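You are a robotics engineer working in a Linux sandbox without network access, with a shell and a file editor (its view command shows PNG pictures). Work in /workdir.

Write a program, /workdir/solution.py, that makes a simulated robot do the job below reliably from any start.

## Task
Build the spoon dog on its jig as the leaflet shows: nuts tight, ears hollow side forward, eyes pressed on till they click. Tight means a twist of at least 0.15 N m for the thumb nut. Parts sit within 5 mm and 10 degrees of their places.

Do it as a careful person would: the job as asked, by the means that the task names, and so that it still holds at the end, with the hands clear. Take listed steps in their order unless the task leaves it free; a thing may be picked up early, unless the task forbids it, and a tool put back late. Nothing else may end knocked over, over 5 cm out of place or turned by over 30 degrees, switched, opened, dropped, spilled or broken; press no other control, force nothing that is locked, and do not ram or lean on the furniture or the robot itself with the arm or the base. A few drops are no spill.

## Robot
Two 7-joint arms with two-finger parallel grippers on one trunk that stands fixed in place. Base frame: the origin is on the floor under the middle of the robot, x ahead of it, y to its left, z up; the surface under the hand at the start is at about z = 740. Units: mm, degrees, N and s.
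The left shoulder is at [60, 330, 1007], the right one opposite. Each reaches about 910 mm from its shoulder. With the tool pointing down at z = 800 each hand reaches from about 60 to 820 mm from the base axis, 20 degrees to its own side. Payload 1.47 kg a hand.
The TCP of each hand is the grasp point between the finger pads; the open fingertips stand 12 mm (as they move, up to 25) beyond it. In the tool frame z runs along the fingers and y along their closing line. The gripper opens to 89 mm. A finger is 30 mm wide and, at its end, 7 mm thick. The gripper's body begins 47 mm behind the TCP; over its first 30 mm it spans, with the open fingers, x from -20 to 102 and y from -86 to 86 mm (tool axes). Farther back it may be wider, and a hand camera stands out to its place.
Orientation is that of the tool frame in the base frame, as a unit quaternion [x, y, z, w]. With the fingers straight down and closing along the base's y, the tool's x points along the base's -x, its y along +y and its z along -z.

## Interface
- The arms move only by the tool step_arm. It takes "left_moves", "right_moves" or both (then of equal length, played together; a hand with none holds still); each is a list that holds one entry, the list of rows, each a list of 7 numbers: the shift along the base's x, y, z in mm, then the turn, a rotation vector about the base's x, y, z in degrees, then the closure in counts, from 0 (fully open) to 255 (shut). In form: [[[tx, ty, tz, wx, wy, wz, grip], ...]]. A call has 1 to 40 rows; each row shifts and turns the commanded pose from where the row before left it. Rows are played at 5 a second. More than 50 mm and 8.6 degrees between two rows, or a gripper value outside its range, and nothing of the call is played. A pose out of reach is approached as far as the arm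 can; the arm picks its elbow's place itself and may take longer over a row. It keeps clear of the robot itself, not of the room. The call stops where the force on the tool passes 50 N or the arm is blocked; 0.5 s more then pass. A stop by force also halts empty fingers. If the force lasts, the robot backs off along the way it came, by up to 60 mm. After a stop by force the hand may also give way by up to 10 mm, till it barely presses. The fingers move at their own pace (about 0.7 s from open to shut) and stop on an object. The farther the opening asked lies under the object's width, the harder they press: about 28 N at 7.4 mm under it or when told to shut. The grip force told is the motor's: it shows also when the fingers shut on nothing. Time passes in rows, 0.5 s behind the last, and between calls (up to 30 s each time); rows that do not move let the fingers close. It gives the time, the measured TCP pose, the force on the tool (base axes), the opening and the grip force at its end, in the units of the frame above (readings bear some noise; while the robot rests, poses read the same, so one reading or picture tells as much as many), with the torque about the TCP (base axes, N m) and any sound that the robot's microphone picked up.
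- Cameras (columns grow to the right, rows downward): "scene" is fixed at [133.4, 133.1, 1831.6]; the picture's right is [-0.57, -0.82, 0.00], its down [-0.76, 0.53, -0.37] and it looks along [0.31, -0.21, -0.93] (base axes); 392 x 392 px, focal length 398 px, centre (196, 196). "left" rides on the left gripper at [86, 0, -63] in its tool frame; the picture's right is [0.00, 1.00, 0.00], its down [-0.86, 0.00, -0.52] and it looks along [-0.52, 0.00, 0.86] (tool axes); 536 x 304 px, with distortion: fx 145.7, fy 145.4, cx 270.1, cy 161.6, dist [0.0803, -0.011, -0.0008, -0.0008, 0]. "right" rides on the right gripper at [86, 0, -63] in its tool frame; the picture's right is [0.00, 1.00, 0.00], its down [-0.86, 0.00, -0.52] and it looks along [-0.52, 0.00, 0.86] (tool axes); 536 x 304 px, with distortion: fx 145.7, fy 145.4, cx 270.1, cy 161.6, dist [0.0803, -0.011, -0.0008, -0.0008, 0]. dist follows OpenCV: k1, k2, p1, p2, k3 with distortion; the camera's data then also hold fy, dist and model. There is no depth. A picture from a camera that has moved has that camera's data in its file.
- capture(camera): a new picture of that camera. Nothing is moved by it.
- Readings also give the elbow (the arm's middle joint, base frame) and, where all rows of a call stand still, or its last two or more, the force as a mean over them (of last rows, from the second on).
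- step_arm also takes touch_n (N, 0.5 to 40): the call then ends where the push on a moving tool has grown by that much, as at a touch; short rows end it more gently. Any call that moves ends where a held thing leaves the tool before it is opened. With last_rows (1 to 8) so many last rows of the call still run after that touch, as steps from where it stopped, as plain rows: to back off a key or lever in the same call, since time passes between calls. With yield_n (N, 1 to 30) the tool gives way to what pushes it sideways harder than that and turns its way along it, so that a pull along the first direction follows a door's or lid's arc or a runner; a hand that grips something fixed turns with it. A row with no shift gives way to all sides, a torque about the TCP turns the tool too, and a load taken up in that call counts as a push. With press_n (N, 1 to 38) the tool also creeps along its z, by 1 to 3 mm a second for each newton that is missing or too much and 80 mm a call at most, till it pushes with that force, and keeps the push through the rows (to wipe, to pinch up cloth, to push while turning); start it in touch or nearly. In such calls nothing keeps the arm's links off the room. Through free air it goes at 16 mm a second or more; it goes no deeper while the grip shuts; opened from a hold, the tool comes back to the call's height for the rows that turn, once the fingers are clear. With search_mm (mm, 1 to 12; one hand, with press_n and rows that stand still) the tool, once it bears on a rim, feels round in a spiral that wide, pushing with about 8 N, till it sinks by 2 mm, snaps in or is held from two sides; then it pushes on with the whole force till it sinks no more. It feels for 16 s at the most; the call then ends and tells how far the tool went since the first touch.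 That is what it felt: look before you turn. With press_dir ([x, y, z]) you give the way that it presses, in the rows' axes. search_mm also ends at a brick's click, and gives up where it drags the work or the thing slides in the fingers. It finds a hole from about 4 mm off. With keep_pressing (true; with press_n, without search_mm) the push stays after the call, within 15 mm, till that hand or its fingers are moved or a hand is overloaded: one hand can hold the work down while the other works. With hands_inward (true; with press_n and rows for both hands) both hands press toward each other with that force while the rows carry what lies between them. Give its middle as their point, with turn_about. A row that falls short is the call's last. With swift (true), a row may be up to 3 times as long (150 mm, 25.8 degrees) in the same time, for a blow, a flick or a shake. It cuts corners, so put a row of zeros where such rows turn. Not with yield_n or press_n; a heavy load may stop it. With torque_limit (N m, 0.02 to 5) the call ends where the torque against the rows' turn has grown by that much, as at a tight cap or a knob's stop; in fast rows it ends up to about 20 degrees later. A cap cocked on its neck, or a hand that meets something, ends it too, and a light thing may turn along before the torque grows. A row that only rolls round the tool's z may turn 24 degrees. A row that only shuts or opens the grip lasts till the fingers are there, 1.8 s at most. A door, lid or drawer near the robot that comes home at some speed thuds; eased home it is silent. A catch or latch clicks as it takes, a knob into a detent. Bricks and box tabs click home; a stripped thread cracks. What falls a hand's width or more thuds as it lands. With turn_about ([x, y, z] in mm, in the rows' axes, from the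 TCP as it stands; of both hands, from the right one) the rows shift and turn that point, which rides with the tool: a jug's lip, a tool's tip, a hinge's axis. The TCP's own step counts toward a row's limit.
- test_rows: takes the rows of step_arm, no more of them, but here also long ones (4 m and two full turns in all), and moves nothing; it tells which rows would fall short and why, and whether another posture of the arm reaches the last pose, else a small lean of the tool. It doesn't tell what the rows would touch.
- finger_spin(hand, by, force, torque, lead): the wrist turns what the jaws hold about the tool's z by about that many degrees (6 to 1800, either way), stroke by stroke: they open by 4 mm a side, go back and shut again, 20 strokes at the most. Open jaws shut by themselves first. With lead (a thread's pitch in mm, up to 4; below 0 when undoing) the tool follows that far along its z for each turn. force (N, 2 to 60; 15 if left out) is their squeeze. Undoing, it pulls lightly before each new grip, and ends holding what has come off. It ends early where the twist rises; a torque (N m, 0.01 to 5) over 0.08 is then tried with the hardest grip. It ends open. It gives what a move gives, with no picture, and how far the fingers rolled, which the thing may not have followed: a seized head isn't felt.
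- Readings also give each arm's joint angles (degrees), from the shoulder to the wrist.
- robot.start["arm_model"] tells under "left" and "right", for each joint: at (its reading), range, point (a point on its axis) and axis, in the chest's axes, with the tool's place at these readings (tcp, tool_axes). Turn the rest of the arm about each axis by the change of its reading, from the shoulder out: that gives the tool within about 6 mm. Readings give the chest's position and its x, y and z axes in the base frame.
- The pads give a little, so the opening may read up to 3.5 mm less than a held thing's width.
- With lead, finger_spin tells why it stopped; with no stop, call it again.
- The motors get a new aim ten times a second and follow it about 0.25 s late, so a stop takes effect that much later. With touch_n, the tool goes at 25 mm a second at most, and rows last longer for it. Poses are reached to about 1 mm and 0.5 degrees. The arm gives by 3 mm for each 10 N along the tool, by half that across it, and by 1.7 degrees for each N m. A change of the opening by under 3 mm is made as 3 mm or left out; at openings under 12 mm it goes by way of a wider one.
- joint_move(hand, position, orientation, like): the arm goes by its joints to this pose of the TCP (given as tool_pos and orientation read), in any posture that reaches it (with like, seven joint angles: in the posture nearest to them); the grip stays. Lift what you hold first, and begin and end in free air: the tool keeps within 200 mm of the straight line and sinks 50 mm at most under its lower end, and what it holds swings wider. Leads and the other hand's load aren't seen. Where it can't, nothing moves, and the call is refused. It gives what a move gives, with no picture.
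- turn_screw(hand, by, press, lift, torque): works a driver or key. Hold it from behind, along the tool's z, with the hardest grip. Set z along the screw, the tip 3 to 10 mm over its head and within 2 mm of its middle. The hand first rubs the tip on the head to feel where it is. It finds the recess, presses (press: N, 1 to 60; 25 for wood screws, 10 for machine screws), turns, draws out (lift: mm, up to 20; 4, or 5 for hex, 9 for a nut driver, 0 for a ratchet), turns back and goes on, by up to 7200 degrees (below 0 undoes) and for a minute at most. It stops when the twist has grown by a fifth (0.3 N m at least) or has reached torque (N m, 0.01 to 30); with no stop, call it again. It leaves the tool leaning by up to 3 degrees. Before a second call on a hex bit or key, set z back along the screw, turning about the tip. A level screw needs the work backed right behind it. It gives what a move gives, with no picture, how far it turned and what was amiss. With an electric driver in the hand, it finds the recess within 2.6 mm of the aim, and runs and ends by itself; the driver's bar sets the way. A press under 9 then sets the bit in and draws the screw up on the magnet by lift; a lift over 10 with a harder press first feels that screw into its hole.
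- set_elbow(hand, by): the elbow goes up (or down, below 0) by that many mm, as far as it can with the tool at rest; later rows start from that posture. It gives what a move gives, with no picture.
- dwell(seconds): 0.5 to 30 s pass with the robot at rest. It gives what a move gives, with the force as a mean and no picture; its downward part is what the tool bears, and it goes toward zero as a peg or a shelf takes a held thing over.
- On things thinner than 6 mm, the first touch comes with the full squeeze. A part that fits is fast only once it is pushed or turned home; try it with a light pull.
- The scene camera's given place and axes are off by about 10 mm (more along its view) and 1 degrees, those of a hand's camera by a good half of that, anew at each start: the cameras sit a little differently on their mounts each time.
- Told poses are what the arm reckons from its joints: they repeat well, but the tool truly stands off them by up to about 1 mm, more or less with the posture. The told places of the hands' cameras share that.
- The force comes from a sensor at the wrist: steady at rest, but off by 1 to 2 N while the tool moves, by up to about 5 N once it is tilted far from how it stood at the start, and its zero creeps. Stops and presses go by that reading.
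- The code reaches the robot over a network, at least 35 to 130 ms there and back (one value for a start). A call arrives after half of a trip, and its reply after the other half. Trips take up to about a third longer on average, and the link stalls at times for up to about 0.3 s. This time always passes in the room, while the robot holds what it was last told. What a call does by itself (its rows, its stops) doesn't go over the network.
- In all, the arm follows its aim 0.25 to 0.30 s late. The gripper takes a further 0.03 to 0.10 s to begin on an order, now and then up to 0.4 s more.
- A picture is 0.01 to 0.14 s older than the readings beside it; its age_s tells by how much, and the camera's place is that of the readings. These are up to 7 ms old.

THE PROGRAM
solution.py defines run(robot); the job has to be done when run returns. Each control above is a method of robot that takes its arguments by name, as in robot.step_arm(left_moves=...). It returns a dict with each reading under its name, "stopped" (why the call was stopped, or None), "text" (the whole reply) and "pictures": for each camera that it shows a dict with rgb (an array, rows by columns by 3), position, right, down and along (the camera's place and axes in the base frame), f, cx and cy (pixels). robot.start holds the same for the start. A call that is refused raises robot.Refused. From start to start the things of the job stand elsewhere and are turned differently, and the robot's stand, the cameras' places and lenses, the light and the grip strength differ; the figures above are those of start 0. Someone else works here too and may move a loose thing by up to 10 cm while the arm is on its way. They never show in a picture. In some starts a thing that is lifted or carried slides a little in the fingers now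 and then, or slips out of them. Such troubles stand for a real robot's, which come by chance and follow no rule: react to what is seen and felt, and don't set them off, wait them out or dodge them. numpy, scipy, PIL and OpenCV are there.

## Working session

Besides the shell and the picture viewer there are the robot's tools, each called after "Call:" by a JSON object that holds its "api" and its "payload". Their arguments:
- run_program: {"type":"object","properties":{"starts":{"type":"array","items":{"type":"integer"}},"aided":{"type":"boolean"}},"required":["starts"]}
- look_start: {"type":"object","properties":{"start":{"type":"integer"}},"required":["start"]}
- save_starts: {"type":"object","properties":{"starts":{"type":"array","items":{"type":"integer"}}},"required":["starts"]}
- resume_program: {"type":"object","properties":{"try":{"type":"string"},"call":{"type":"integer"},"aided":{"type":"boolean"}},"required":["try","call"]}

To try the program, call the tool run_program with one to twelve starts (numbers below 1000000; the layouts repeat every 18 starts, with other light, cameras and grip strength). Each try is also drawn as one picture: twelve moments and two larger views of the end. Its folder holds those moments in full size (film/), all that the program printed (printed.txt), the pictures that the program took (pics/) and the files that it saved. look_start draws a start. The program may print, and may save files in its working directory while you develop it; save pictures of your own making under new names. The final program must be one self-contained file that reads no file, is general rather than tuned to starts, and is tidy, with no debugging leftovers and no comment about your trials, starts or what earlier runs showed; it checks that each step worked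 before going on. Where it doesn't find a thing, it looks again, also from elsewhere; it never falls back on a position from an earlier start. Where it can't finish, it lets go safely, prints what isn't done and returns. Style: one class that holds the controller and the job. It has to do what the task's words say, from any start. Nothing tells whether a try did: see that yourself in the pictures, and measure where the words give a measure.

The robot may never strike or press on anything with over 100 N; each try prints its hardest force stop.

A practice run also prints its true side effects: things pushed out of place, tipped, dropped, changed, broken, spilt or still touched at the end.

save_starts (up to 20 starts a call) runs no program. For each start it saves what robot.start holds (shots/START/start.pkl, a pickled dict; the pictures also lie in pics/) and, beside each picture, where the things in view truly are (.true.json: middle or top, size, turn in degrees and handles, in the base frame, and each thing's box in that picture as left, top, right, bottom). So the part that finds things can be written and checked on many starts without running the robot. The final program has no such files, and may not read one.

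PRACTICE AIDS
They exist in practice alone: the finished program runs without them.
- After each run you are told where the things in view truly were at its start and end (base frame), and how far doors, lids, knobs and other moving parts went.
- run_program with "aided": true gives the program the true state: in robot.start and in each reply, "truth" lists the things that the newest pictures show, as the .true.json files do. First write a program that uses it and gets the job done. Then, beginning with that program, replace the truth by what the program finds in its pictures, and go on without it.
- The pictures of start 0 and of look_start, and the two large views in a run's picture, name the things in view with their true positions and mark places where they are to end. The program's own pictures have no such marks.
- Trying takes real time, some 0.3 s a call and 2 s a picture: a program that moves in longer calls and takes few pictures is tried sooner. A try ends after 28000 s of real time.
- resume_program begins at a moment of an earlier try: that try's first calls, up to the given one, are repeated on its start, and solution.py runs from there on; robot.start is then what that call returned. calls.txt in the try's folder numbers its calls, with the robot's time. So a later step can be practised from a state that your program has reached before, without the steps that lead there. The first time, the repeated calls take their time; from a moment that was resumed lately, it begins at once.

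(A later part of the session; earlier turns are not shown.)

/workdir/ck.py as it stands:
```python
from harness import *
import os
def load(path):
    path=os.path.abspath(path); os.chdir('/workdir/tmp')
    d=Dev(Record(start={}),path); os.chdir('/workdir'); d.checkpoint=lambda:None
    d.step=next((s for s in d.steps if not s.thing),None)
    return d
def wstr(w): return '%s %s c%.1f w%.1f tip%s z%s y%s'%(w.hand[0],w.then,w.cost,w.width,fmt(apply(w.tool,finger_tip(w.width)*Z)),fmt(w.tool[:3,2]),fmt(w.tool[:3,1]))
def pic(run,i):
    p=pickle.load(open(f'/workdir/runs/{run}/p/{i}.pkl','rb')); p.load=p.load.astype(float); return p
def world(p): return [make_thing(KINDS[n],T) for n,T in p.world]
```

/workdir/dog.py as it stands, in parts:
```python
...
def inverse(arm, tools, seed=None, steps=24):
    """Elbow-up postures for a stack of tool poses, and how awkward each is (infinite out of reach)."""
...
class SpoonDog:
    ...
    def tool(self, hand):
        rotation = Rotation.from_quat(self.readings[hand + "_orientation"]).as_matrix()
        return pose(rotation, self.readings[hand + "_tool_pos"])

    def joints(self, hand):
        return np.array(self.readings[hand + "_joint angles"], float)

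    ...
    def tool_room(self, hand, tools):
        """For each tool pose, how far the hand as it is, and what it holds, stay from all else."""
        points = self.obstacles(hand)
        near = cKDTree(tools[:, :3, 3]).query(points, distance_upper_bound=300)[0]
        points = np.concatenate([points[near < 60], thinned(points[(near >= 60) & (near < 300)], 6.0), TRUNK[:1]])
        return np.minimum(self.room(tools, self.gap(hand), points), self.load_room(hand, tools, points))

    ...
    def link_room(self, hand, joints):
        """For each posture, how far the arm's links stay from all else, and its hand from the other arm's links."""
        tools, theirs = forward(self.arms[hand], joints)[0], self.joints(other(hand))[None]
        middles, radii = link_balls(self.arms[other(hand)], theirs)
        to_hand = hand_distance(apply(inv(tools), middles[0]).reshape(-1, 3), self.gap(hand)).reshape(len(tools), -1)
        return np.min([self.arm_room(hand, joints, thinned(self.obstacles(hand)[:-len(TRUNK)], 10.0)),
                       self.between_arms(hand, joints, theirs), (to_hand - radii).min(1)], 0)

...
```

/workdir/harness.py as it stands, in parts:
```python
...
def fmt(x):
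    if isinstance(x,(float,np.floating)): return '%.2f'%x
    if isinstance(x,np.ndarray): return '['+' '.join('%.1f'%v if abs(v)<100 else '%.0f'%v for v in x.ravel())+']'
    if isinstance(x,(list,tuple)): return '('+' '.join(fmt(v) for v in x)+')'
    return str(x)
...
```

View /workdir/tmp/a.png

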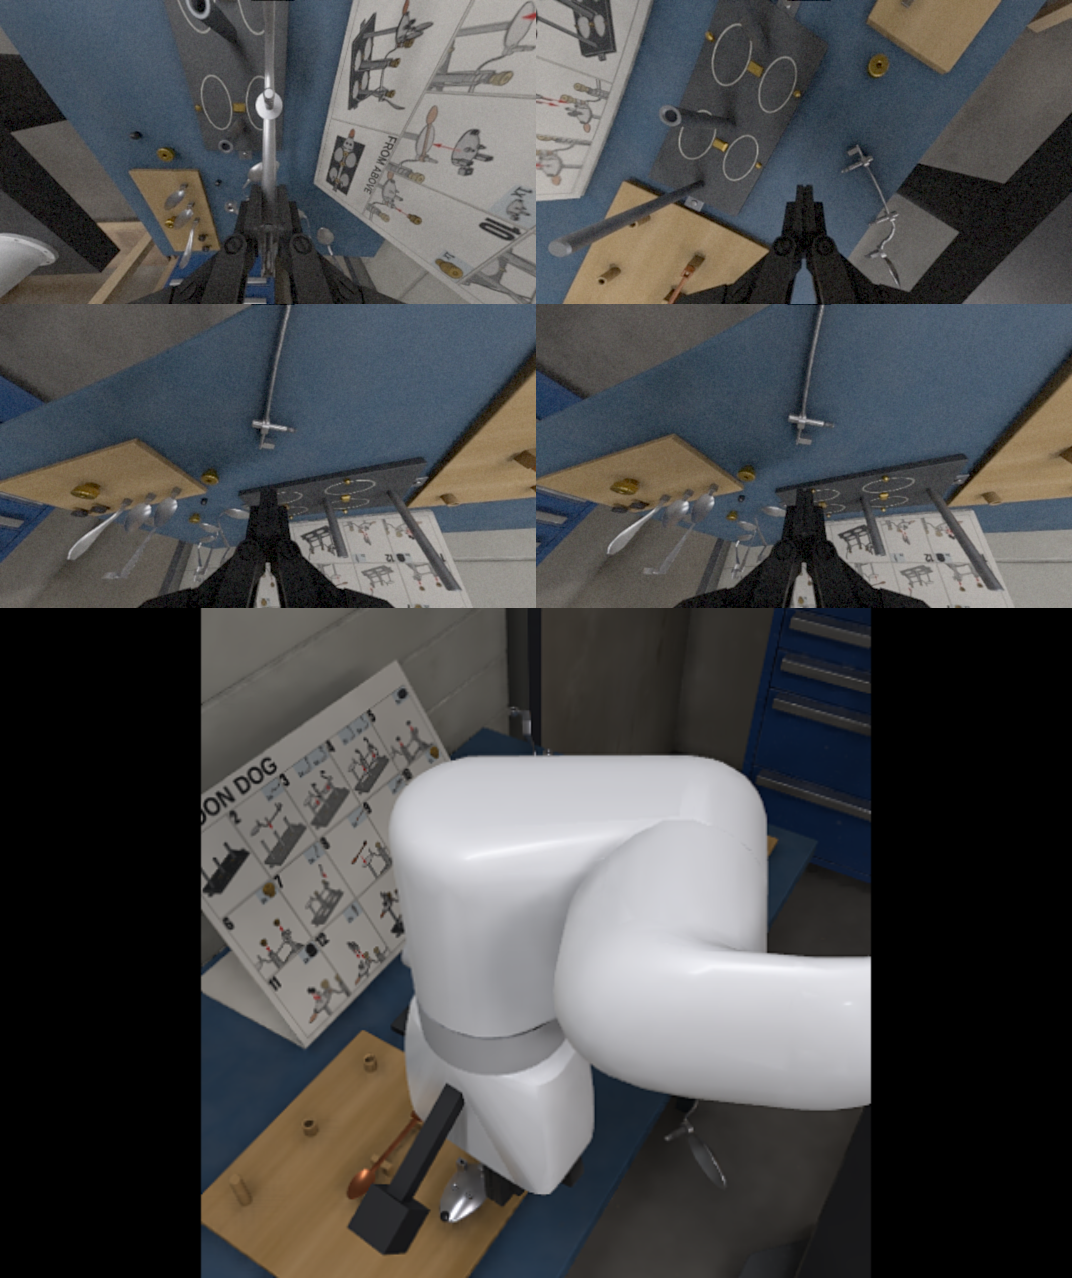

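```bash
cd /workdir && for r in runs/02[1248]_*; do awk -v r=${r#runs/} '/===== right front/{exit} /way spine/{for(i=1;i<=NF;i++) if($i=="width") w=$(i+1)" "$(i+3)" "$(i+5)" z"$(i+7)$(i+8)$(i+9); if(w!=lw) printf "\n%s %s %s %s", r, $7, $8, w; lw=w} /closed/{printf " gap %s",$6} /in hand spine/{printf " rot%s,%s,%s",$(NF-2),$(NF-1),$NF} /in after/{printf " in%s",$7} /TROUBLE/{printf " !%s %s %s",$8,$9,$10}' $r/log.txt; done | cut -c1-200 | grep -v "^$" | sed 's/_start/s/' | head -60
```

```text
021s0 left mount 5.80 [0.0 19.5] z[0.00.7-0.7] gap 5.90 rot[-0.1,-0.3,0.1] in1
021s1 left pass 2.80 [29.0 1.2] z[0.3-1.00.0] gap 2.80
021s1 left pass 2.80 [29.2 1.2] z[0.3-1.00.0] !slipped out of
021s1 left mount 6.10 [-54.0 56.0] z[0.0-0.7-0.7] !met something at
021s1 left mount 6.10 [-54.0 57.4] z[0.0-0.7-0.7] gap 6.00 rot[0.5,-0.4,-0.5] in1
021s10 right pass 2.80 [29.6 1.2] z[0.3-1.00.0] gap 2.90
021s10 right pass 2.80 [30.4 1.2] z[0.3-1.0-0.0] rot[2.0,3.5,2.1] gap 11.90 rot[0.5,-1.4,0.2] in1
021s4 left pass 2.80 [42.2 1.2] z[-0.3-1.00.0] gap 3.20
021s4 left pass 2.80 [41.4 1.2] z[-0.3-1.00.0] rot[-0.6,0.6,0.9] gap 6.10 rot[-0.1,-0.6,-0.0] in3 gap 23.50 gap 24.00
021s5 left mount 8.80 [48.4 -4.6] z[-0.30.0-1.0] gap 11.10 rot[0.3,1.2,-1.2] in1 gap 23.80 gap 11.90
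021s9 right mount 5.80 [0.0 10.8] z[0.00.5-0.9] gap 6.10 !slipped out of
021s9 left mount 5.80 [0.0 26.3] z[0.01.0-0.3] gap 6.10 rot[-0.7,-0.6,-0.0] in1
022s1 left pass 2.80 [29.0 1.2] z[0.3-1.00.0] gap 2.80
022s1 left pass 2.80 [29.2 1.2] z[0.3-1.00.0] rot[1.6,-0.0,2.4] !has moved in
022s1 left pass 2.80 [30.0 1.7] z[0.3-1.00.0] rot[-0.4,-0.0,-0.3] gap 12.00 rot[0.9,0.3,0.1] in1
022s10 right pass 2.80 [29.6 1.2] z[0.3-1.00.0] gap 2.90
022s10 right pass 2.80 [30.6 1.2] z[0.3-1.00.0] rot[2.3,-0.1,2.5] !has moved in
022s10 right pass 2.80 [29.5 1.9] z[0.3-1.00.0] rot[0.1,0.0,0.2] gap 12.20 !slipped out of !to bring the !to bring the !to bring the
022s12 left pass 5.80 [0.0 29.2] z[0.0-1.00.3] gap 6.00
022s12 left pass 5.80 [-0.0 29.6] z[-0.0-1.00.3] rot[0.1,0.1,0.1] gap 11.20 rot[-0.3,-0.7,-0.2] in1
022s4 left pass 2.80 [42.2 1.2] z[-0.3-1.00.0] gap 3.20
022s4 left pass 2.80 [42.1 1.2] z[-0.3-1.0-0.0] rot[0.6,0.1,0.9] gap 6.10 !slipped out of
022s4 left mount 2.80 [49.0 1.2] z[-0.31.00.0] gap 3.50 rot[0.4,0.1,-0.3] in1 !for the fingers gap 23.50 gap 23.50
022s5 left mount 8.80 [48.4 -4.6] z[-0.30.0-1.0] gap 11.10 rot[1.6,9.7,-1.2] !has moved in !to bring the !to put the !to put the !to put the !for the fingers gap 23.80 gap 11.90
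022s9 right mount 5.80 [0.0 10.8] z[0.00.5-0.9] gap 6.10 rot[0.0,0.5,-0.3] in1
024s1 left pass 2.80 [29.0 1.2] z[0.3-1.00.0] gap 2.80
024s1 left pass 2.80 [28.6 1.2] z[0.3-1.00.0] rot[2.0,-0.4,2.8]
024s1 left pass 2.80 [29.3 1.8] z[0.3-1.00.0] rot[-0.7,0.2,0.0] gap 12.80 rot[-0.0,-2.0,-0.2] in1
024s10 right pass 2.80 [29.6 1.2] z[0.3-1.00.0] gap 3.20
024s10 right pass 2.80 [30.5 1.2] z[0.3-1.00.0] rot[1.6,0.1,2.7]
024s10 right pass 2.80 [30.1 1.9] z[0.3-1.00.0] rot[0.3,0.0,-0.2] gap 13.00 rot[-0.9,-9.3,-0.4] rot[0.8,-6.0,0.1] rot[-0.1,-3.1,-0.0] in1
024s14 left pass 2.80 [50.0 1.2] z[-0.0-1.00.0] gap 3.50
024s14 left pass 2.80 [49.9 1.2] z[0.0-1.0-0.0] rot[1.2,3.4,0.3]
024s14 left pass 2.80 [48.3 1.2] z[-0.1-1.00.0] rot[-0.2,0.3,-0.0] gap 5.90 rot[0.3,0.2,0.1] in1
024s4 left pass 2.80 [41.7 1.2] z[-0.3-1.00.0] gap 3.20
024s4 left pass 2.80 [41.5 1.2] z[-0.3-1.00.0] rot[1.1,0.2,1.4] gap 6.10 rot[-0.1,-0.7,0.0] in4 gap 23.50 gap 24.00
024s5 left mount 8.80 [48.4 -4.6] z[-0.30.0-1.0] gap 10.80 rot[-0.4,7.4,-0.1] rot[-0.0,1.6,-0.0] in1 !for the fingers gap 23.80 gap 11.90
024s9 right mount 5.80 [0.0 10.8] z[0.00.5-0.9] gap 6.10 rot[-0.8,4.0,-1.4] in1 gap 24.00
028s20 left pass 6.10 [-54.0 61.5] z[0.0-1.00.0] gap 6.00
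028s20 left pass 6.10 [-54.0 61.5] z[-0.0-1.00.0] rot[0.3,-0.1,-0.3] gap 11.20 rot[-0.3,0.9,0.2] in1
028s21 left mount 10.80 [72.0 -4.8] z[0.00.0-1.0] gap 12.90 !has slid in !slipped out of !is to be !is to be !is to be
028s24 left mount 10.80 [63.7 -2.8] z[-0.30.0-1.0] gap 12.10 rot[0.0,1.7,0.2] in4
028s25 left mount 8.80 [50.0 -4.8] z[0.00.0-1.0] gap 11.30 !didn't close on gap 12.10 gap 11.30 !didn't close on
028s25 left mount 7.60 [28.0 -4.8] z[0.00.0-1.0] gap 9.80 rot[0.1,0.1,-0.2] in1 gap 24.00 gap 23.60
028s26 left mount 2.80 [50.0 1.2] z[-0.01.00.0] gap 3.60 rot[-0.5,0.1,-0.1] in1
028s29 left mount 7.60 [28.0 -4.8] z[-0.00.0-1.0] gap 9.50 rot[1.6,4.6,0.6] in3 gap 23.50
028s31 right mount 5.80 [100 10.8] z[0.0-0.5-0.9] gap 5.90 rot[-6.9,-0.7,-10.8] rot[-1.7,1.5,-2.5] in1 !has come off
028s31 right pass 2.80 [28.5 1.2] z[0.31.00.0] gap 2.80
028s31 right pass 2.80 [28.9 1.2] z[0.31.0-0.0] rot[1.9,-0.6,-2.7]
028s31 right pass 2.80 [29.5 1.8] z[0.21.00.0] rot[0.0,0.1,-0.1] gap 12.00 rot[-0.1,3.2,-0.1] in1
028s33 left mount 5.80 [100 10.0] z[0.0-0.0-1.0] gap 6.10 rot[-2.9,15.9,-12.6] !no way to !was put down
028s33 right pass 2.80 [50.0 1.2] z[-0.0-1.00.0] gap 3.60
028s33 right pass 2.80 [50.1 1.2] z[0.0-1.0-0.0] rot[0.6,-0.5,1.1] gap 6.10 rot[0.8,0.2,0.1] in1
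```

```bash
cd /workdir && sed -n '/^def clues/,$p' src/f_find.py
```

```text
def clues(picture, jig, things):
    """For each pixel, how much it looks like steel, brass or black that the known things don't account for,
    and whether that can be told at all."""
    label, colour = surfaces(picture, jig, things), colours(picture)
    usual = colour.copy()
    for number in np.unique(label[label > 0]):
        part = label == number
        plain = np.float32(part & (norm((colour - np.median(colour[part], 0)) * [1, 2, 0.4]) < 0.2))
        sums = cv2.blur(np.dstack([colour * plain[..., None], plain]), (31, 31))[part]
        usual[part] = (sums[:, :3] + 0.02 * np.median(colour[part], 0)) / (sums[:, 3:] + 0.02)
    blue, green, light = np.moveaxis(colour - usual, -1, 0)
    brass = np.minimum(-colour[..., 0] - 0.55, -blue - 0.12) / 0.25
    steel = (np.maximum(np.hypot(blue, 1.5 * green), 0.9 * light) - 0.12) / 0.25
    steel[drawn(picture, project(picture, apply(jig.pose, jig.mesh.edges[jig.mesh.painted]))) > 0] = 0.3
    black = np.minimum((-light - 0.15) / 0.35, (colour[..., 0] + 0.6) / 0.25)
    copper = np.minimum(-0.2 * colour[..., 0] - colour[..., 1] - 0.07, -0.2 * blue - green - 0.04) / 0.08
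    maps = np.dstack([steel.clip(0, 1) * (1 - 0.7 * brass.clip(0, 1)), np.maximum(brass, copper), black, label])
    return (maps.clip(0, 1) * (label > 0)[..., None]).astype(np.float32)


def occupancy(pictures, jig, things, low, high):
    """For each cell of a box in the room, how much the pictures agree that a new thing of each colour is there."""
    axes = [np.arange(a, b, CELL, dtype=np.float32) for a, b in zip(low, high)]
    cells = np.stack(np.meshgrid(*axes, indexing="ij"), -1)
    total = np.zeros((*cells.shape[:3], 4), np.float32)
    for picture in pictures:
        maps, view = clues(picture, jig, things), np.float32(inv(camera(picture)))
        near = np.nonzero(norm(cells[:, :, 0] - np.float32(camera(picture)[:3, 3])) < 420)
        for part in np.array_split(np.transpose(near), len(near[0]) // 8000 + 1) if len(near[0]) else ():
            points = apply(view, cells[tuple(part.T)])
            spots = pixels(picture, points)
            weight = in_frame(picture, spots) * 250 ** 2 / np.maximum(np.einsum("ijk,ijk->ij", points, points), 150 ** 2)
            total[tuple(part.T)] += sample(maps, spots) * weight[..., None]
    return Record(low=np.array(low, float), share=np.moveaxis(total[..., :3] / (total[..., 3:] + 0.35), -1, 0).copy())


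def filled(volume, colour, points):
    """The share of agreeing pictures at points in the room."""
    cells = np.moveaxis((points - volume.low) / CELL, -1, 0)
    return map_coordinates(volume.share[colour], cells, order=1)


def apart(kind, first, second):
    """How far a shape's points lie from where they are in another pose, likes taken as the same."""
    points = kind.points[::len(kind.points) // 40 + 1]
    return norm(apply(first @ kind.likes, points) - apply(second, points)).mean(1).min()


def distinct(kind, rated, count, least):
    """The best of rated poses that differ from each other."""
    chosen = []
    for value, T in sorted(rated, key=lambda guess: -guess[0])[:60 * count]:
        if len(chosen) < count and all(apart(kind, T, earlier) > least for _, earlier in chosen):
            chosen.append((value, T))
    return chosen


def floor_under(points, things, margin=-3.0):
    """The height of the table, or of a slab on it, under points."""
    height = np.full(points.shape[:-1], TABLE)
    for thing in things:
        if thing.slab:
            height[on_slab(points, thing, margin)] = thing.pose[2, 3]
    return height


def rough_poses(kind, volume, things, count):
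    """The poses in which a shape, lying on the floor, fills most of what the pictures agree on."""
    share = volume.share[kind.colour]
    spread = kind.points[np.unique(np.round(kind.points / (0.06 * kind.radius + 2)), axis=0, return_index=True)[1]]
    spread = np.random.default_rng(0).permutation(spread)[:150]
    anchor = spread[norm(spread[:, None] - spread).clip(0, 12).sum(1).argmin()]
    padded, rated = np.pad(share, 1), []
    for rest in kind.rests:
        rise = TABLE + apply(rest, anchor)[2] - volume.low[2]
        layers = slice(int(max(0, rise - 3) / CELL), int((rise + 17) / CELL) + 1)
        cells = np.argwhere(share[:, :, layers] > 0.35) + [0, 0, layers.start]
        cells = np.int32(cells[np.argsort(-share[tuple(cells.T)])[:8000:1 + len(cells) // 3000]])
        for yaw in range(0, 360, int(np.clip(250 / kind.radius, 4, 30))) if len(cells) else ():
            T = pose((turn(Z, yaw) @ rest)[:3, :3])
            steps, kept = np.int32(np.round(apply(T, spread - anchor) / CELL)) + 1, cells
            for used, keep in ((14, 120), (len(steps), 3)):
                at = (kept[:, None] + steps[:used]).clip(0, np.int32(padded.shape) - 1)
                merit = padded[at[..., 0], at[..., 1], at[..., 2]].mean(1)
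                best = np.argsort(-merit)[:keep]
                kept = kept[best]
            rated += [(value, shift(volume.low + cell * CELL) @ T @ shift(-anchor))
                      for value, cell in zip(merit[best], kept)]
    rated = [closer_pose(kind, volume, things, T, spread) for _, T in distinct(kind, rated, 3 * count, 0.25 * kind.radius + 4)]
    return [T for share, T in distinct(kind, rated, count, 0.1 * kind.radius + 3) if share > 0.33]


def closer_pose(kind, volume, things, T, spread):
    """How well a shape fills the volume in the best pose near that one, and that pose."""
    middle = apply(T, kind.middle)

    def poses(guesses):
        result = np.tile(np.eye(4), (len(guesses), 1, 1))
        result[:, :3, :3], result[:, :3, 3] = Rotation.from_rotvec(guesses[:, 3:], degrees=True).as_matrix(), middle + guesses[:, :3]
        return result @ shift(-middle) @ T

    def merit(guesses):
        points = apply(poses(guesses), spread)
        height = (points[..., 2] - floor_under(points, things)).min(1)
        return filled(volume, kind.colour, points).mean(1) - 0.02 * np.maximum(np.abs(height - 0.5) - 2, 0)

    best = climb(merit, np.array([3, 3, 4, 5, 5, 5]), 120, 5)[None]
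    return merit(best)[0], poses(best)[0]


def set_down(thing, things):
    """Raises or lowers a thing onto the floor."""
    points = apply(thing.pose, thing.points)
    under = points[norm((points - points.mean(0))[:, :2]) < 30]
    lowest = points[points[:, 2] < points[:, 2].min() + 1]
    thing.pose[2, 3] += np.median(floor_under(lowest if len(lowest) > 8 else under, things)) - points[:, 2].min()


def stands(thing):
    """Whether a thing is upright or upside down on a broad base, and so level."""
    return abs(thing.pose[2, 2]) > 0.99 and thing.kind in STEADY


def levelled(T, point):
    """A nearly upright or upside-down pose, made exactly so about one of its points."""
    up, middle = T[:3, 2] * np.sign(T[2, 2]), apply(T, point)
    return shift(middle) @ turn(np.cross(up, Z), angle(up, Z)) @ shift(-middle) @ T


def afloat(thing, things):
    """How far a thing would have to sink before it rests on something, or reaches into the floor."""
    points = apply(thing.pose, thing.points)
    others = np.concatenate([apply(each.pose, each.points) for each in things if each is not thing])
    slopes = np.array(list(itertools.product((-0.16, -0.08, 0, 0.08, 0.16), repeat=2)))
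    heights = points[:, 2] - floor_under(points, things) + slopes @ (points - points.mean(0))[:, :2].T
    above = min(heights.min(1).max(), 3 * cKDTree(others).query(points, distance_upper_bound=12)[0].min() - 2)
    return max(above, (floor_under(points, things, 2.0) - points[:, 2]).max())


def tried(pictures, kind, T, things):
    """A thing fitted from a rough pose, with the score of that fit."""
    thing = make_thing(kind, T)
    doubt = np.array([2, 2, 2, 4, 4, 3])
    if stands(thing):
        thing.pose = levelled(T, kind.middle)
        set_down(thing, things)
        doubt = np.array([2.5, 2.5, 0.7, 0.3, 0.3, 3])
    elif len(kind.likes) > 1:
        doubt = np.array([2, 2, 1, 6, 6, 10])
    thing.score = fit(nearest_pictures(pictures, thing, 5), thing, doubt, things)
    thing.score -= 0.04 * np.clip(afloat(thing, things) - 2, 0, 6)
    points = apply(thing.pose, thing.points)
    height = (points[:, 2] - floor_under(points, things, 2.0)).min()
    thing.pose[2, 3] -= height * (height < 2)
    return thing


def small_things(pictures, kind, volume, things, count, sure):
    """For each spot of a small round kind's colour, the thing of that kind that fits there best. It is taken
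    to be upright where that gives a score above `sure`."""
    size = kind.radius / CELL
    places = volume.low + CELL * np.moveaxis(np.mgrid[:volume.share.shape[1], :volume.share.shape[2], :1][..., 0], 0, -1)
    places[..., 2] = floor_under(places, things) + 1.3 * kind.middle[2]
    share = filled(volume, kind.colour, places)
    spots = gaussian_filter(share, 0.4 * size) - gaussian_filter(share, 1.5 * size)
    peaks = (spots == maximum_filter(spots, int(3 * size))) & (spots > 0.08)
    places = places[peaks][np.argsort(-spots[peaks])[:count + 6]]

    def best_at(place, rests):
        fitted = []
        for rest in rests:
            for yaw in range(0, 360, 360 if abs(rest[2, 2]) > 0.99 else 30):
                thing = make_thing(kind, turn(Z, yaw) @ rest)
                thing.pose[:3, 3] += place - middle_of(thing)
                set_down(thing, things)
                fitted.append(tried(pictures, kind, thing.pose, things))
        return max(fitted, key=lambda thing: thing.score)

    result = [best_at(place, kind.rests[:1]) for place in places]
    if sum(thing.score > sure for thing in result) < count and len(kind.rests) > 1:
        for place, upright in list(zip(places, result))[:count + 1]:
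            if upright.score <= sure:
                result.append(best_at(place, kind.rests[1:4]))
                result[-1].score -= 0.03
    return result


def find_parts(pictures, jig, things, kinds, low, high, lowest_score, sure=0.58):
    """Things of these kinds (one for each time a kind is named) in a box of the room, as far as they are found,
    and the doubtful finds."""
    volume, found, wanted = occupancy(pictures, jig, things, low, high), [], list(kinds)
    for least in (0.48, lowest_score):
        rated, doubtful = [], []
        for kind in {kind.name: kind for kind in wanted}.values():
            if len(kind.likes) > 1:
                rated += small_things(pictures, kind, volume, things + found, wanted.count(kind), sure)
            else:
                rated += [tried(pictures, kind, T, things + found) for T in rough_poses(kind, volume, things, 6)]
        for thing in sorted(rated, key=lambda thing: -thing.score):
            points = apply(thing.pose, thing.points)
            taken = [apply(each.pose, each.points) for each in things + found]
            overlap = (cKDTree(np.concatenate(taken)).query(points, distance_upper_bound=3)[0] < 3).mean()
            if overlap > 0.25 or thing.kind not in wanted:
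                continue
            if thing.score < least:
                doubtful.append(thing)
            else:
                wanted.remove(thing.kind)
                found.append(thing)
                near = np.zeros(volume.share.shape[1:], bool)
                near[tuple(np.int32((points - volume.low) / CELL + 0.5).clip(0, np.array(near.shape) - 1).T)] = True
                volume.share[:, maximum_filter(near, 7)] = 0
    return found, doubtful


def reconsidered(pictures, jig, thing, others):
    """A thing in the pose, of all that it may have about its place, that the pictures bear out best."""
    reach = 25 + 1.7 * thing.radius
    low, high = (np.append(middle_of(thing)[:2] + side * reach, TABLE + rise) for side, rise in ((-1, -2), (1, TALLEST_PART + 16)))
    found = find_parts(pictures, jig, others, [thing.kind], low, high, 0.27, 1.0)[0]
    best = max([tried(pictures, thing.kind, thing.pose, others)] + found, key=lambda thing: thing.score)
    long = np.linalg.eigh(np.cov(thing.points.T))[1][:, 2]
    way, guesses = best.pose[:3, :3] @ long, []
    for rest, flip in itertools.product(thing.rests if len(thing.likes) == 1 else (), (0, 180)):
        lies = rest[:3, :3] @ long
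        guess = make_thing(thing.kind, turn(Z, flip + np.degrees(np.arctan2(way[1], way[0]) - np.arctan2(lies[1], lies[0]))) @ rest)
        guess.pose[:3, 3] += middle_of(best) - middle_of(guess)
        set_down(guess, others)
        guesses.append(tried(pictures, thing.kind, tried(pictures, thing.kind, guess.pose, others).pose, others))
    return max([best] + guesses, key=lambda thing: thing.score)
```

```bash
cd /workdir && for s in 24 25 26 29 33; do awk -v s=$s '/ way /{w=$6" "$7" "$8" w"$11" tip"$13$14$15} / closed /{t=substr($2,2); g=$6} /left the tool/{r=$10} /slipped out/{print "s"s,$1,w,"gap",g,"dt",substr($2,2)-t,"row",r}' runs/028_start$s/log.txt; done;  W=150 X="agree\|elbow\|board" ./lg 028_start31 585 14;  W=170 X="agree\|elbow\|board\|watch" ./lg 028_start26 816 16; sed -n '/^def on_table/,/^def surfaces/p;/^def on_slab/,/^$/p' src/f_find.py | head -40
```

```text
s24 [272 spacer right mount w18.00 tip[0.0-0.34.0] gap 17.60 dt 7 row 19
s24 [336 spacer left put wwidth tiptip[-8.13.1 gap 18.40 dt 10 row 23
s25 [624 skull left mount w12.70 tip[0.70.02.0] gap 12.90 dt 5 row 6
s25 [651 skull left mount w12.70 tip[0.70.02.0] gap 12.90 dt 5 row 6
s25 [735 nut left mount w23.00 tip[0.0-0.012.3] gap 23.80 dt 6 row 9
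s25 [792 nut left mount w23.00 tip[0.0-0.012.3] gap 23.00 dt 5 row 8
s26 [714 ear left mount w7.00 tip[1.9-0.030.0] gap 6.80 dt 5 row 4
s26 [816 ear right pass w6.20 tip[-0.2-0.0-5.1] gap 6.00 dt 12 row 27
s29 [125 right front leg w3.39 tip15.70tip[3.5 gap 16.00 dt 5 row 5
s29 [290 left hind leg w4.70 tip15.70tip[-8.1 gap 15.10 dt 5 row 4
s29 [442 nut left set wwidth tiptip[0.10.7 gap 24.10 dt 69 row 7
s33 [231 right hind leg w4.30 tip15.70tip[-8.1 gap 14.80 dt 11 row 26
[585 p181] --- mount
[591 p184] align spine 0.61 651 [-1.8 0.2 -0.4 -0.0 0.0 -0.3]
[592 p184] route right 50 -7.89
[596 p185] watch [-6.7 -0.2 7.4] 171.32 own [0.1 -8.5 5.3]
[596 p185] route right 65 none
[596 p185] look_at no clear way for the right hand
[596 p185] route right 65 none
[596 p185] look_at no clear way for the right hand
[596 p185] route right 79 none
[596 p185] look_at no clear way for the right hand
[596 p185] route right 65 none
[596 p185] look_at no clear way for the right hand
[596 p185] route right 68 none
[596 p185] look_at no clear way for the right hand
[816 p229] TROUBLE the ear slipped out of the fingers
[826 p233] found ((ear 0.64 [455 102 746]))
[832 p236] closely ear 0.64 0.59 [454 101 745] up [1.0 -0.1 0.1] moved 1.51
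[832 p236]    truth [-0.7 0.4 1.2] tilt 86.32 90
[832 p236] way ear right pass 11.85 width 6.20 tip [11.3 -1.5 -4.3] z [-1.0 0.1 -0.1] leans (0)
[842 p239] locate ear 0.76 was 0.59 [-1.0 0.6 -3.2 -0.9 -1.5 -4.1]
[844 p239] at grasp ear [-0.1 0.4 2.5] False
[845 p239] closed 0.00 for 6.20 (-0.60 0.30 0.40)
[847 p239] TROUBLE the fingers didn't close on the ear
[858 p243] found ((ear 0.62 [454 101 746]))
[864 p246] closely ear 0.62 0.61 [454 102 744] up [1.0 0.1 0.0] moved 2.14
[864 p246]    truth [-1.4 0.7 0.4] tilt 87.85 90
[864 p246] way ear right pass 13.32 width 6.20 tip [-0.9 -0.1 -0.5] z [-1.0 -0.1 -0.0] leans (0)
[871 p249] locate ear 0.76 was 0.61 [-0.7 1.0 -3.5 1.0 1.1 6.6]
[873 p249] at grasp ear [-0.0 -0.5 -0.4] True
[874 p249] closed 6.00 for 6.20 (-1.00 0.30 0.60)
def on_table(points, jig, margin=0.0):
    (x0, x1), (y0, y1) = TABLE_TOP
    x, y = points[..., 0] - jig.pose[0, 3], points[..., 1] - jig.pose[1, 3]
    return (x > x0 + margin) & (x < x1 - margin) & (y > y0 + margin) & (y < y1 - margin)


def on_slab(points, thing, margin=0.0):
def on_slab(points, thing, margin=0.0):
    (x0, x1), (y0, y1) = thing.slab
    (x0, x1), (y0, y1) = thing.slab
    x, y, _ = np.moveaxis(apply(inv(thing.pose), points), -1, 0)
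    x, y, _ = np.moveaxis(apply(inv(thing.pose), points), -1, 0)
    return (x > x0 + margin) & (x < x1 - margin) & (y > y0 + margin) & (y < y1 - margin)
    return (x > x0 + margin) & (x < x1 - margin) & (y > y0 + margin) & (y < y1 - margin)



def nearest_pictures(pictures, body, count):
    """The pictures that show most of a body."""
    points = apply(body.pose, body.points[::len(body.points) // 30 + 1])
    worth = []
    for picture in pictures:
        spots = project(picture, points)
        seen = in_frame(picture, spots) * sample(in_sight(picture), spots[None], cv2.INTER_NEAREST)[0]
        worth.append((seen / norm(points - camera(picture)[:3, 3])).mean())
    return [pictures[number] for number in np.argsort(worth)[::-1][:count] if worth[number] > 0]


def find_board(pictures, kind, jig, known):
    """The wooden board of that kind on the table, beside the known ones, or None."""
    maps = []
    for picture in pictures:
        colour = colours(picture)
        maps.append(np.float32(colour[..., 0] < -0.35) - (colour[..., 0] > 0.2))
    ground = ground_at(TABLE + 10)
    free = np.all([on_table(ground, jig, -30)] + [~on_slab(ground, board, -5) for board in known], 0)
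    match, T = best_slab(np.where(free, blend(pictures, maps, ground), np.float32(-1)), kind.slab, range(-120, -59, 2))
    if match < 0.7:
        return None
    board = make_thing(kind, shift(0, 0, TABLE + 10) @ T)
```

```bash
cd /workdir && export OPENBLAS_NUM_THREADS=1 OMP_NUM_THREADS=1; W=150 X="agree\|board\|look_at" ./lg 028_start31 592 22; ls runs/028_start31/c59*; for n in 591 592 593 594 595 597; do grep "^$n " runs/028_start31/calls.log | grep -o "^[0-9]* [a-z_]*\|right_joint angles[^n]*\|right_tool_pos[^n]*\|stopped.*" | tr '\n' ' '; echo; done; cat > tmp/q3.py <<'EOF'
from ck import *
d=load('runs/028_start31/c596.pkl'); h='right'
for x in HANDS: print(x,fmt(d.joints(x)),fmt(d.tool(x)[:3,3]),fmt(d.tool(x)[:3,2]),d.gap(x),d.held[x] and d.held[x].name)
print(fmt(inverse(d.arms[h],d.tool(h)[None])[0][0]), d.tool_room(h,d.tool(h)[None]), d.link_room(h,d.joints(h)[None]))
EOF
./py tmp/q3.py
```

```text
[592 p184] route right 50 -7.89
[594 p184] elbow right [165 -57.9 66.8] [43.4 -13.4 4.5] [0.1 0.2 0.3]
[596 p185] watch [-6.7 -0.2 7.4] 171.32 own [0.1 -8.5 5.3]
[596 p185] route right 65 none
[596 p185] route right 65 none
[596 p185] route right 79 none
[596 p185] route right 65 none
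[596 p185] route right 68 none
[596 p185] route right 79 none
[596 p185] watch the right hand can't look at [468. 111. 930.]
[596 p185] route right 81 none
[596 p185] TROUBLE no clear way for the right hand
[596 p185] --- mount
[596 p185] route right 64 -11.38
[598 p185] elbow right [-58.2 -86.8 15.1] [-27.2 -48.1 4.5] [0.5 0.0 -0.2]
[605 p188] align spine 0.64 655 [0.0 0.0 0.2 -0.0 0.0 -0.0]
[605 p188] route right 62 -5.82
[607 p189] watch [-7.7 -3.1 5.6] 135.02 own [0.1 -8.5 5.3]
[609 p190] watch [-6.7 -0.2 7.4] 171.84 own [0.1 -8.5 5.3]
[609 p190] route right 42 -5.82
[610 p190] in hand tongue (0.71 0.71) 2 0.71 673 [-0.1 -0.1 -0.3] [-0.9 -0.1 -0.1]
[610 p190]    truth [0.0 0.6 0.1] tilt 1.22 3
runs/028_start31/c596.pkl

592 step_arm right_tool_pos: [352.6, -466.7, 1087.7]\ right_joint angles: [-21.5, -30.1, -2.7, 125.1, -1.2, 84.9, 31.2]\ 
593 step_arm right_tool_pos: [359.7, 110.9, 952.9]\ right_joint angles: [-30.5, -41.5, 94.0, 130.1, -33.5, 28.3, 101.0]\ 
594 set_elbow right_tool_pos: [359.9, 110.4, 952.9]\ right_joint angles: [-52.6, -12.8, 123.4, 126.2, -68.7, 50.4, 122.2]\ 
595 step_arm right_tool_pos: [359.8, 110.5, 952.9]\ right_joint angles: [-52.5, -12.9, 123.3, 126.1, -68.6, 50.4, 122.1]\ 
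597 step_arm right_tool_pos: [352.5, -466.8, 1087.3]\ right_joint angles: [-65.7, -35.7, 28.4, 124.4, 16.3, 87.9, 102.1]\ 
left [-112 -5.9 145 113 3.2 62.1 -57.9] [468 56.7 954] [0.0 0.0 -1.0] 12.9 tongue
right [-52.5 -12.9 123 126 -68.6 50.4 122] [360 110 953] [0.9 -0.0 -0.5] 60.5 None
[79.2 7.6 -5.2 125 -75.7 58.8 125] [25.] [27.6]
```

```bash
cd /workdir && export OPENBLAS_NUM_THREADS=1 OMP_NUM_THREADS=1; sed -n '/^REST_POSTURE/p;/^def make_arm/,/^def link_balls/p' src/c_hand.py; python3 -c "
import pickle;s=pickle.load(open('shots/0/start.pkl','rb'));m=s['arm_model']['left'];print([j['range'] for j in m['joints']] if 'joints' in m else m)" | cut -c1-400
```

```text
REST_POSTURE = np.array([-25.0, -30, 0, 125, 0, 85, 0])
def make_arm(model, chest):
    axis = unit(model["axis"])
    cross = np.cross(axis[:, None], np.eye(3)).transpose(0, 2, 1)
    rotation = Rotation.from_matrix(np.transpose(model["tool_axes"])).as_matrix()
    return Record(axis=axis, cross=cross, cross2=cross @ cross, point=np.add(model["point"], chest),
                  at=np.array(model["at"], float), limits=np.array(model["range"], float).T,
                  tool=pose(rotation, np.add(model["tcp"], chest)))


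def forward(arm, joints):
    """The tool's pose and each joint's place and axis, for a stack of postures."""
    change = np.radians(joints - arm.at)[..., None, None]
    turns = np.eye(3) + np.sin(change) * arm.cross + (1 - np.cos(change)) * arm.cross2
    rotation, place = np.tile(np.eye(3), (len(joints), 1, 1)), 0.0
    points, axes = np.empty((2, len(joints), 7, 3))
    for number in range(7):
        points[:, number], axes[:, number] = rotation @ arm.point[number] + place, rotation @ arm.axis[number]
        rotation = rotation @ turns[:, number]
        place = points[:, number] - rotation @ arm.point[number]
    tools = np.tile(np.eye(4), (len(joints), 1, 1))
    tools[:, :3, :3], tools[:, :3, 3] = rotation @ arm.tool[:3, :3], rotation @ arm.tool[:3, 3] + place
    return tools, points, axes


def inverse(arm, tools, seed=None, steps=24):
    """Elbow-up postures for a stack of tool poses, and how awkward each is (infinite out of reach)."""
    low, high = arm.limits.copy()
    low[3] = 32
    if seed is None:
        wrist = tools[:, :3, 3] - 250 * tools[:, :3, 2] - arm.point[0]
        seed = np.tile([0.0, 10, 0, 105, 0, 60, 0], (len(tools), 1))
        seed[:, 0] = np.degrees(np.arctan2(wrist[:, 1], wrist[:, 0])) * arm.axis[0, 2]
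    joints = np.array(np.broadcast_to(seed, (len(tools), 7)))
    for step in range(steps + 1):
        now, points, axes = forward(arm, joints)
        off = Rotation.from_matrix(tools[:, :3, :3] @ now[:, :3, :3].transpose(0, 2, 1)).as_rotvec()
        miss = np.hstack([(tools[:, :3, 3] - now[:, :3, 3]) / 300, off])[..., None]
        if step == steps:
            break
        gain = np.concatenate([np.cross(axes, now[:, None, :3, 3] - points) / 300, axes], 2)
        ease = -0.2 * ((2 * joints - low - high) / (high - low)) ** 9 - np.radians(joints) * [0, 0, 0.1, 0, 0.03, 0, 0]
        ease = ease[..., None] * (3 < step < steps - 5)
        firmness = gain.transpose(0, 2, 1) @ gain + 1e-3 * np.eye(6)
        change = (ease + gain @ np.linalg.solve(firmness, miss - gain.transpose(0, 2, 1) @ ease))[..., 0]
        roll = change[:, 6]
        change[:, :6] /= np.maximum(1, np.abs(change[:, :6]).max(1, keepdims=True) / 0.5)
        if step == 0:
            change[:, :6] *= np.abs(roll[:, None]) < 0.5
        joints += np.degrees(change)
        joints[:, 6] = (joints[:, 6] + 180) % 360 - 180
        joints = np.clip(joints, low + 1, high - 1)
    room = np.minimum(joints - low, high - joints).min(1)
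    awkward = 2 * (np.maximum(0, 30 - room) / 22) ** 2 + (joints[:, 2] / 60) ** 2 + (joints[:, 4] / 110) ** 2
    return joints, np.where((norm(miss[..., 0]) < 0.004) & (room > 8), awkward, np.inf)


def link_balls(arm, joints):
{'at': [37.1, -6.88, 4.56, 108.99, 0.56, 77.91, -138.46], 'range': [[-175.0, 175.0], [-116.0, 118.0], [-175.0, 175.0], [-3.0, 181.0], [-175.0, 175.0], [-95.0, 178.0], [-175.0, 175.0]], 'point': [[60.0, 330.0, 0.0], [60.0, 330.0, 0.0], [32.0, 351.2, 290.9], [70.9, 316.5, 297.2], [333.4, 83.2, 300.9], [333.4, 83.2, 300.9], [390.2, 32.9, 203.9]], 'axis': [[0.0, 0.0, -1.0], [0.6032, 0.7976, 0.0], [0.0
```

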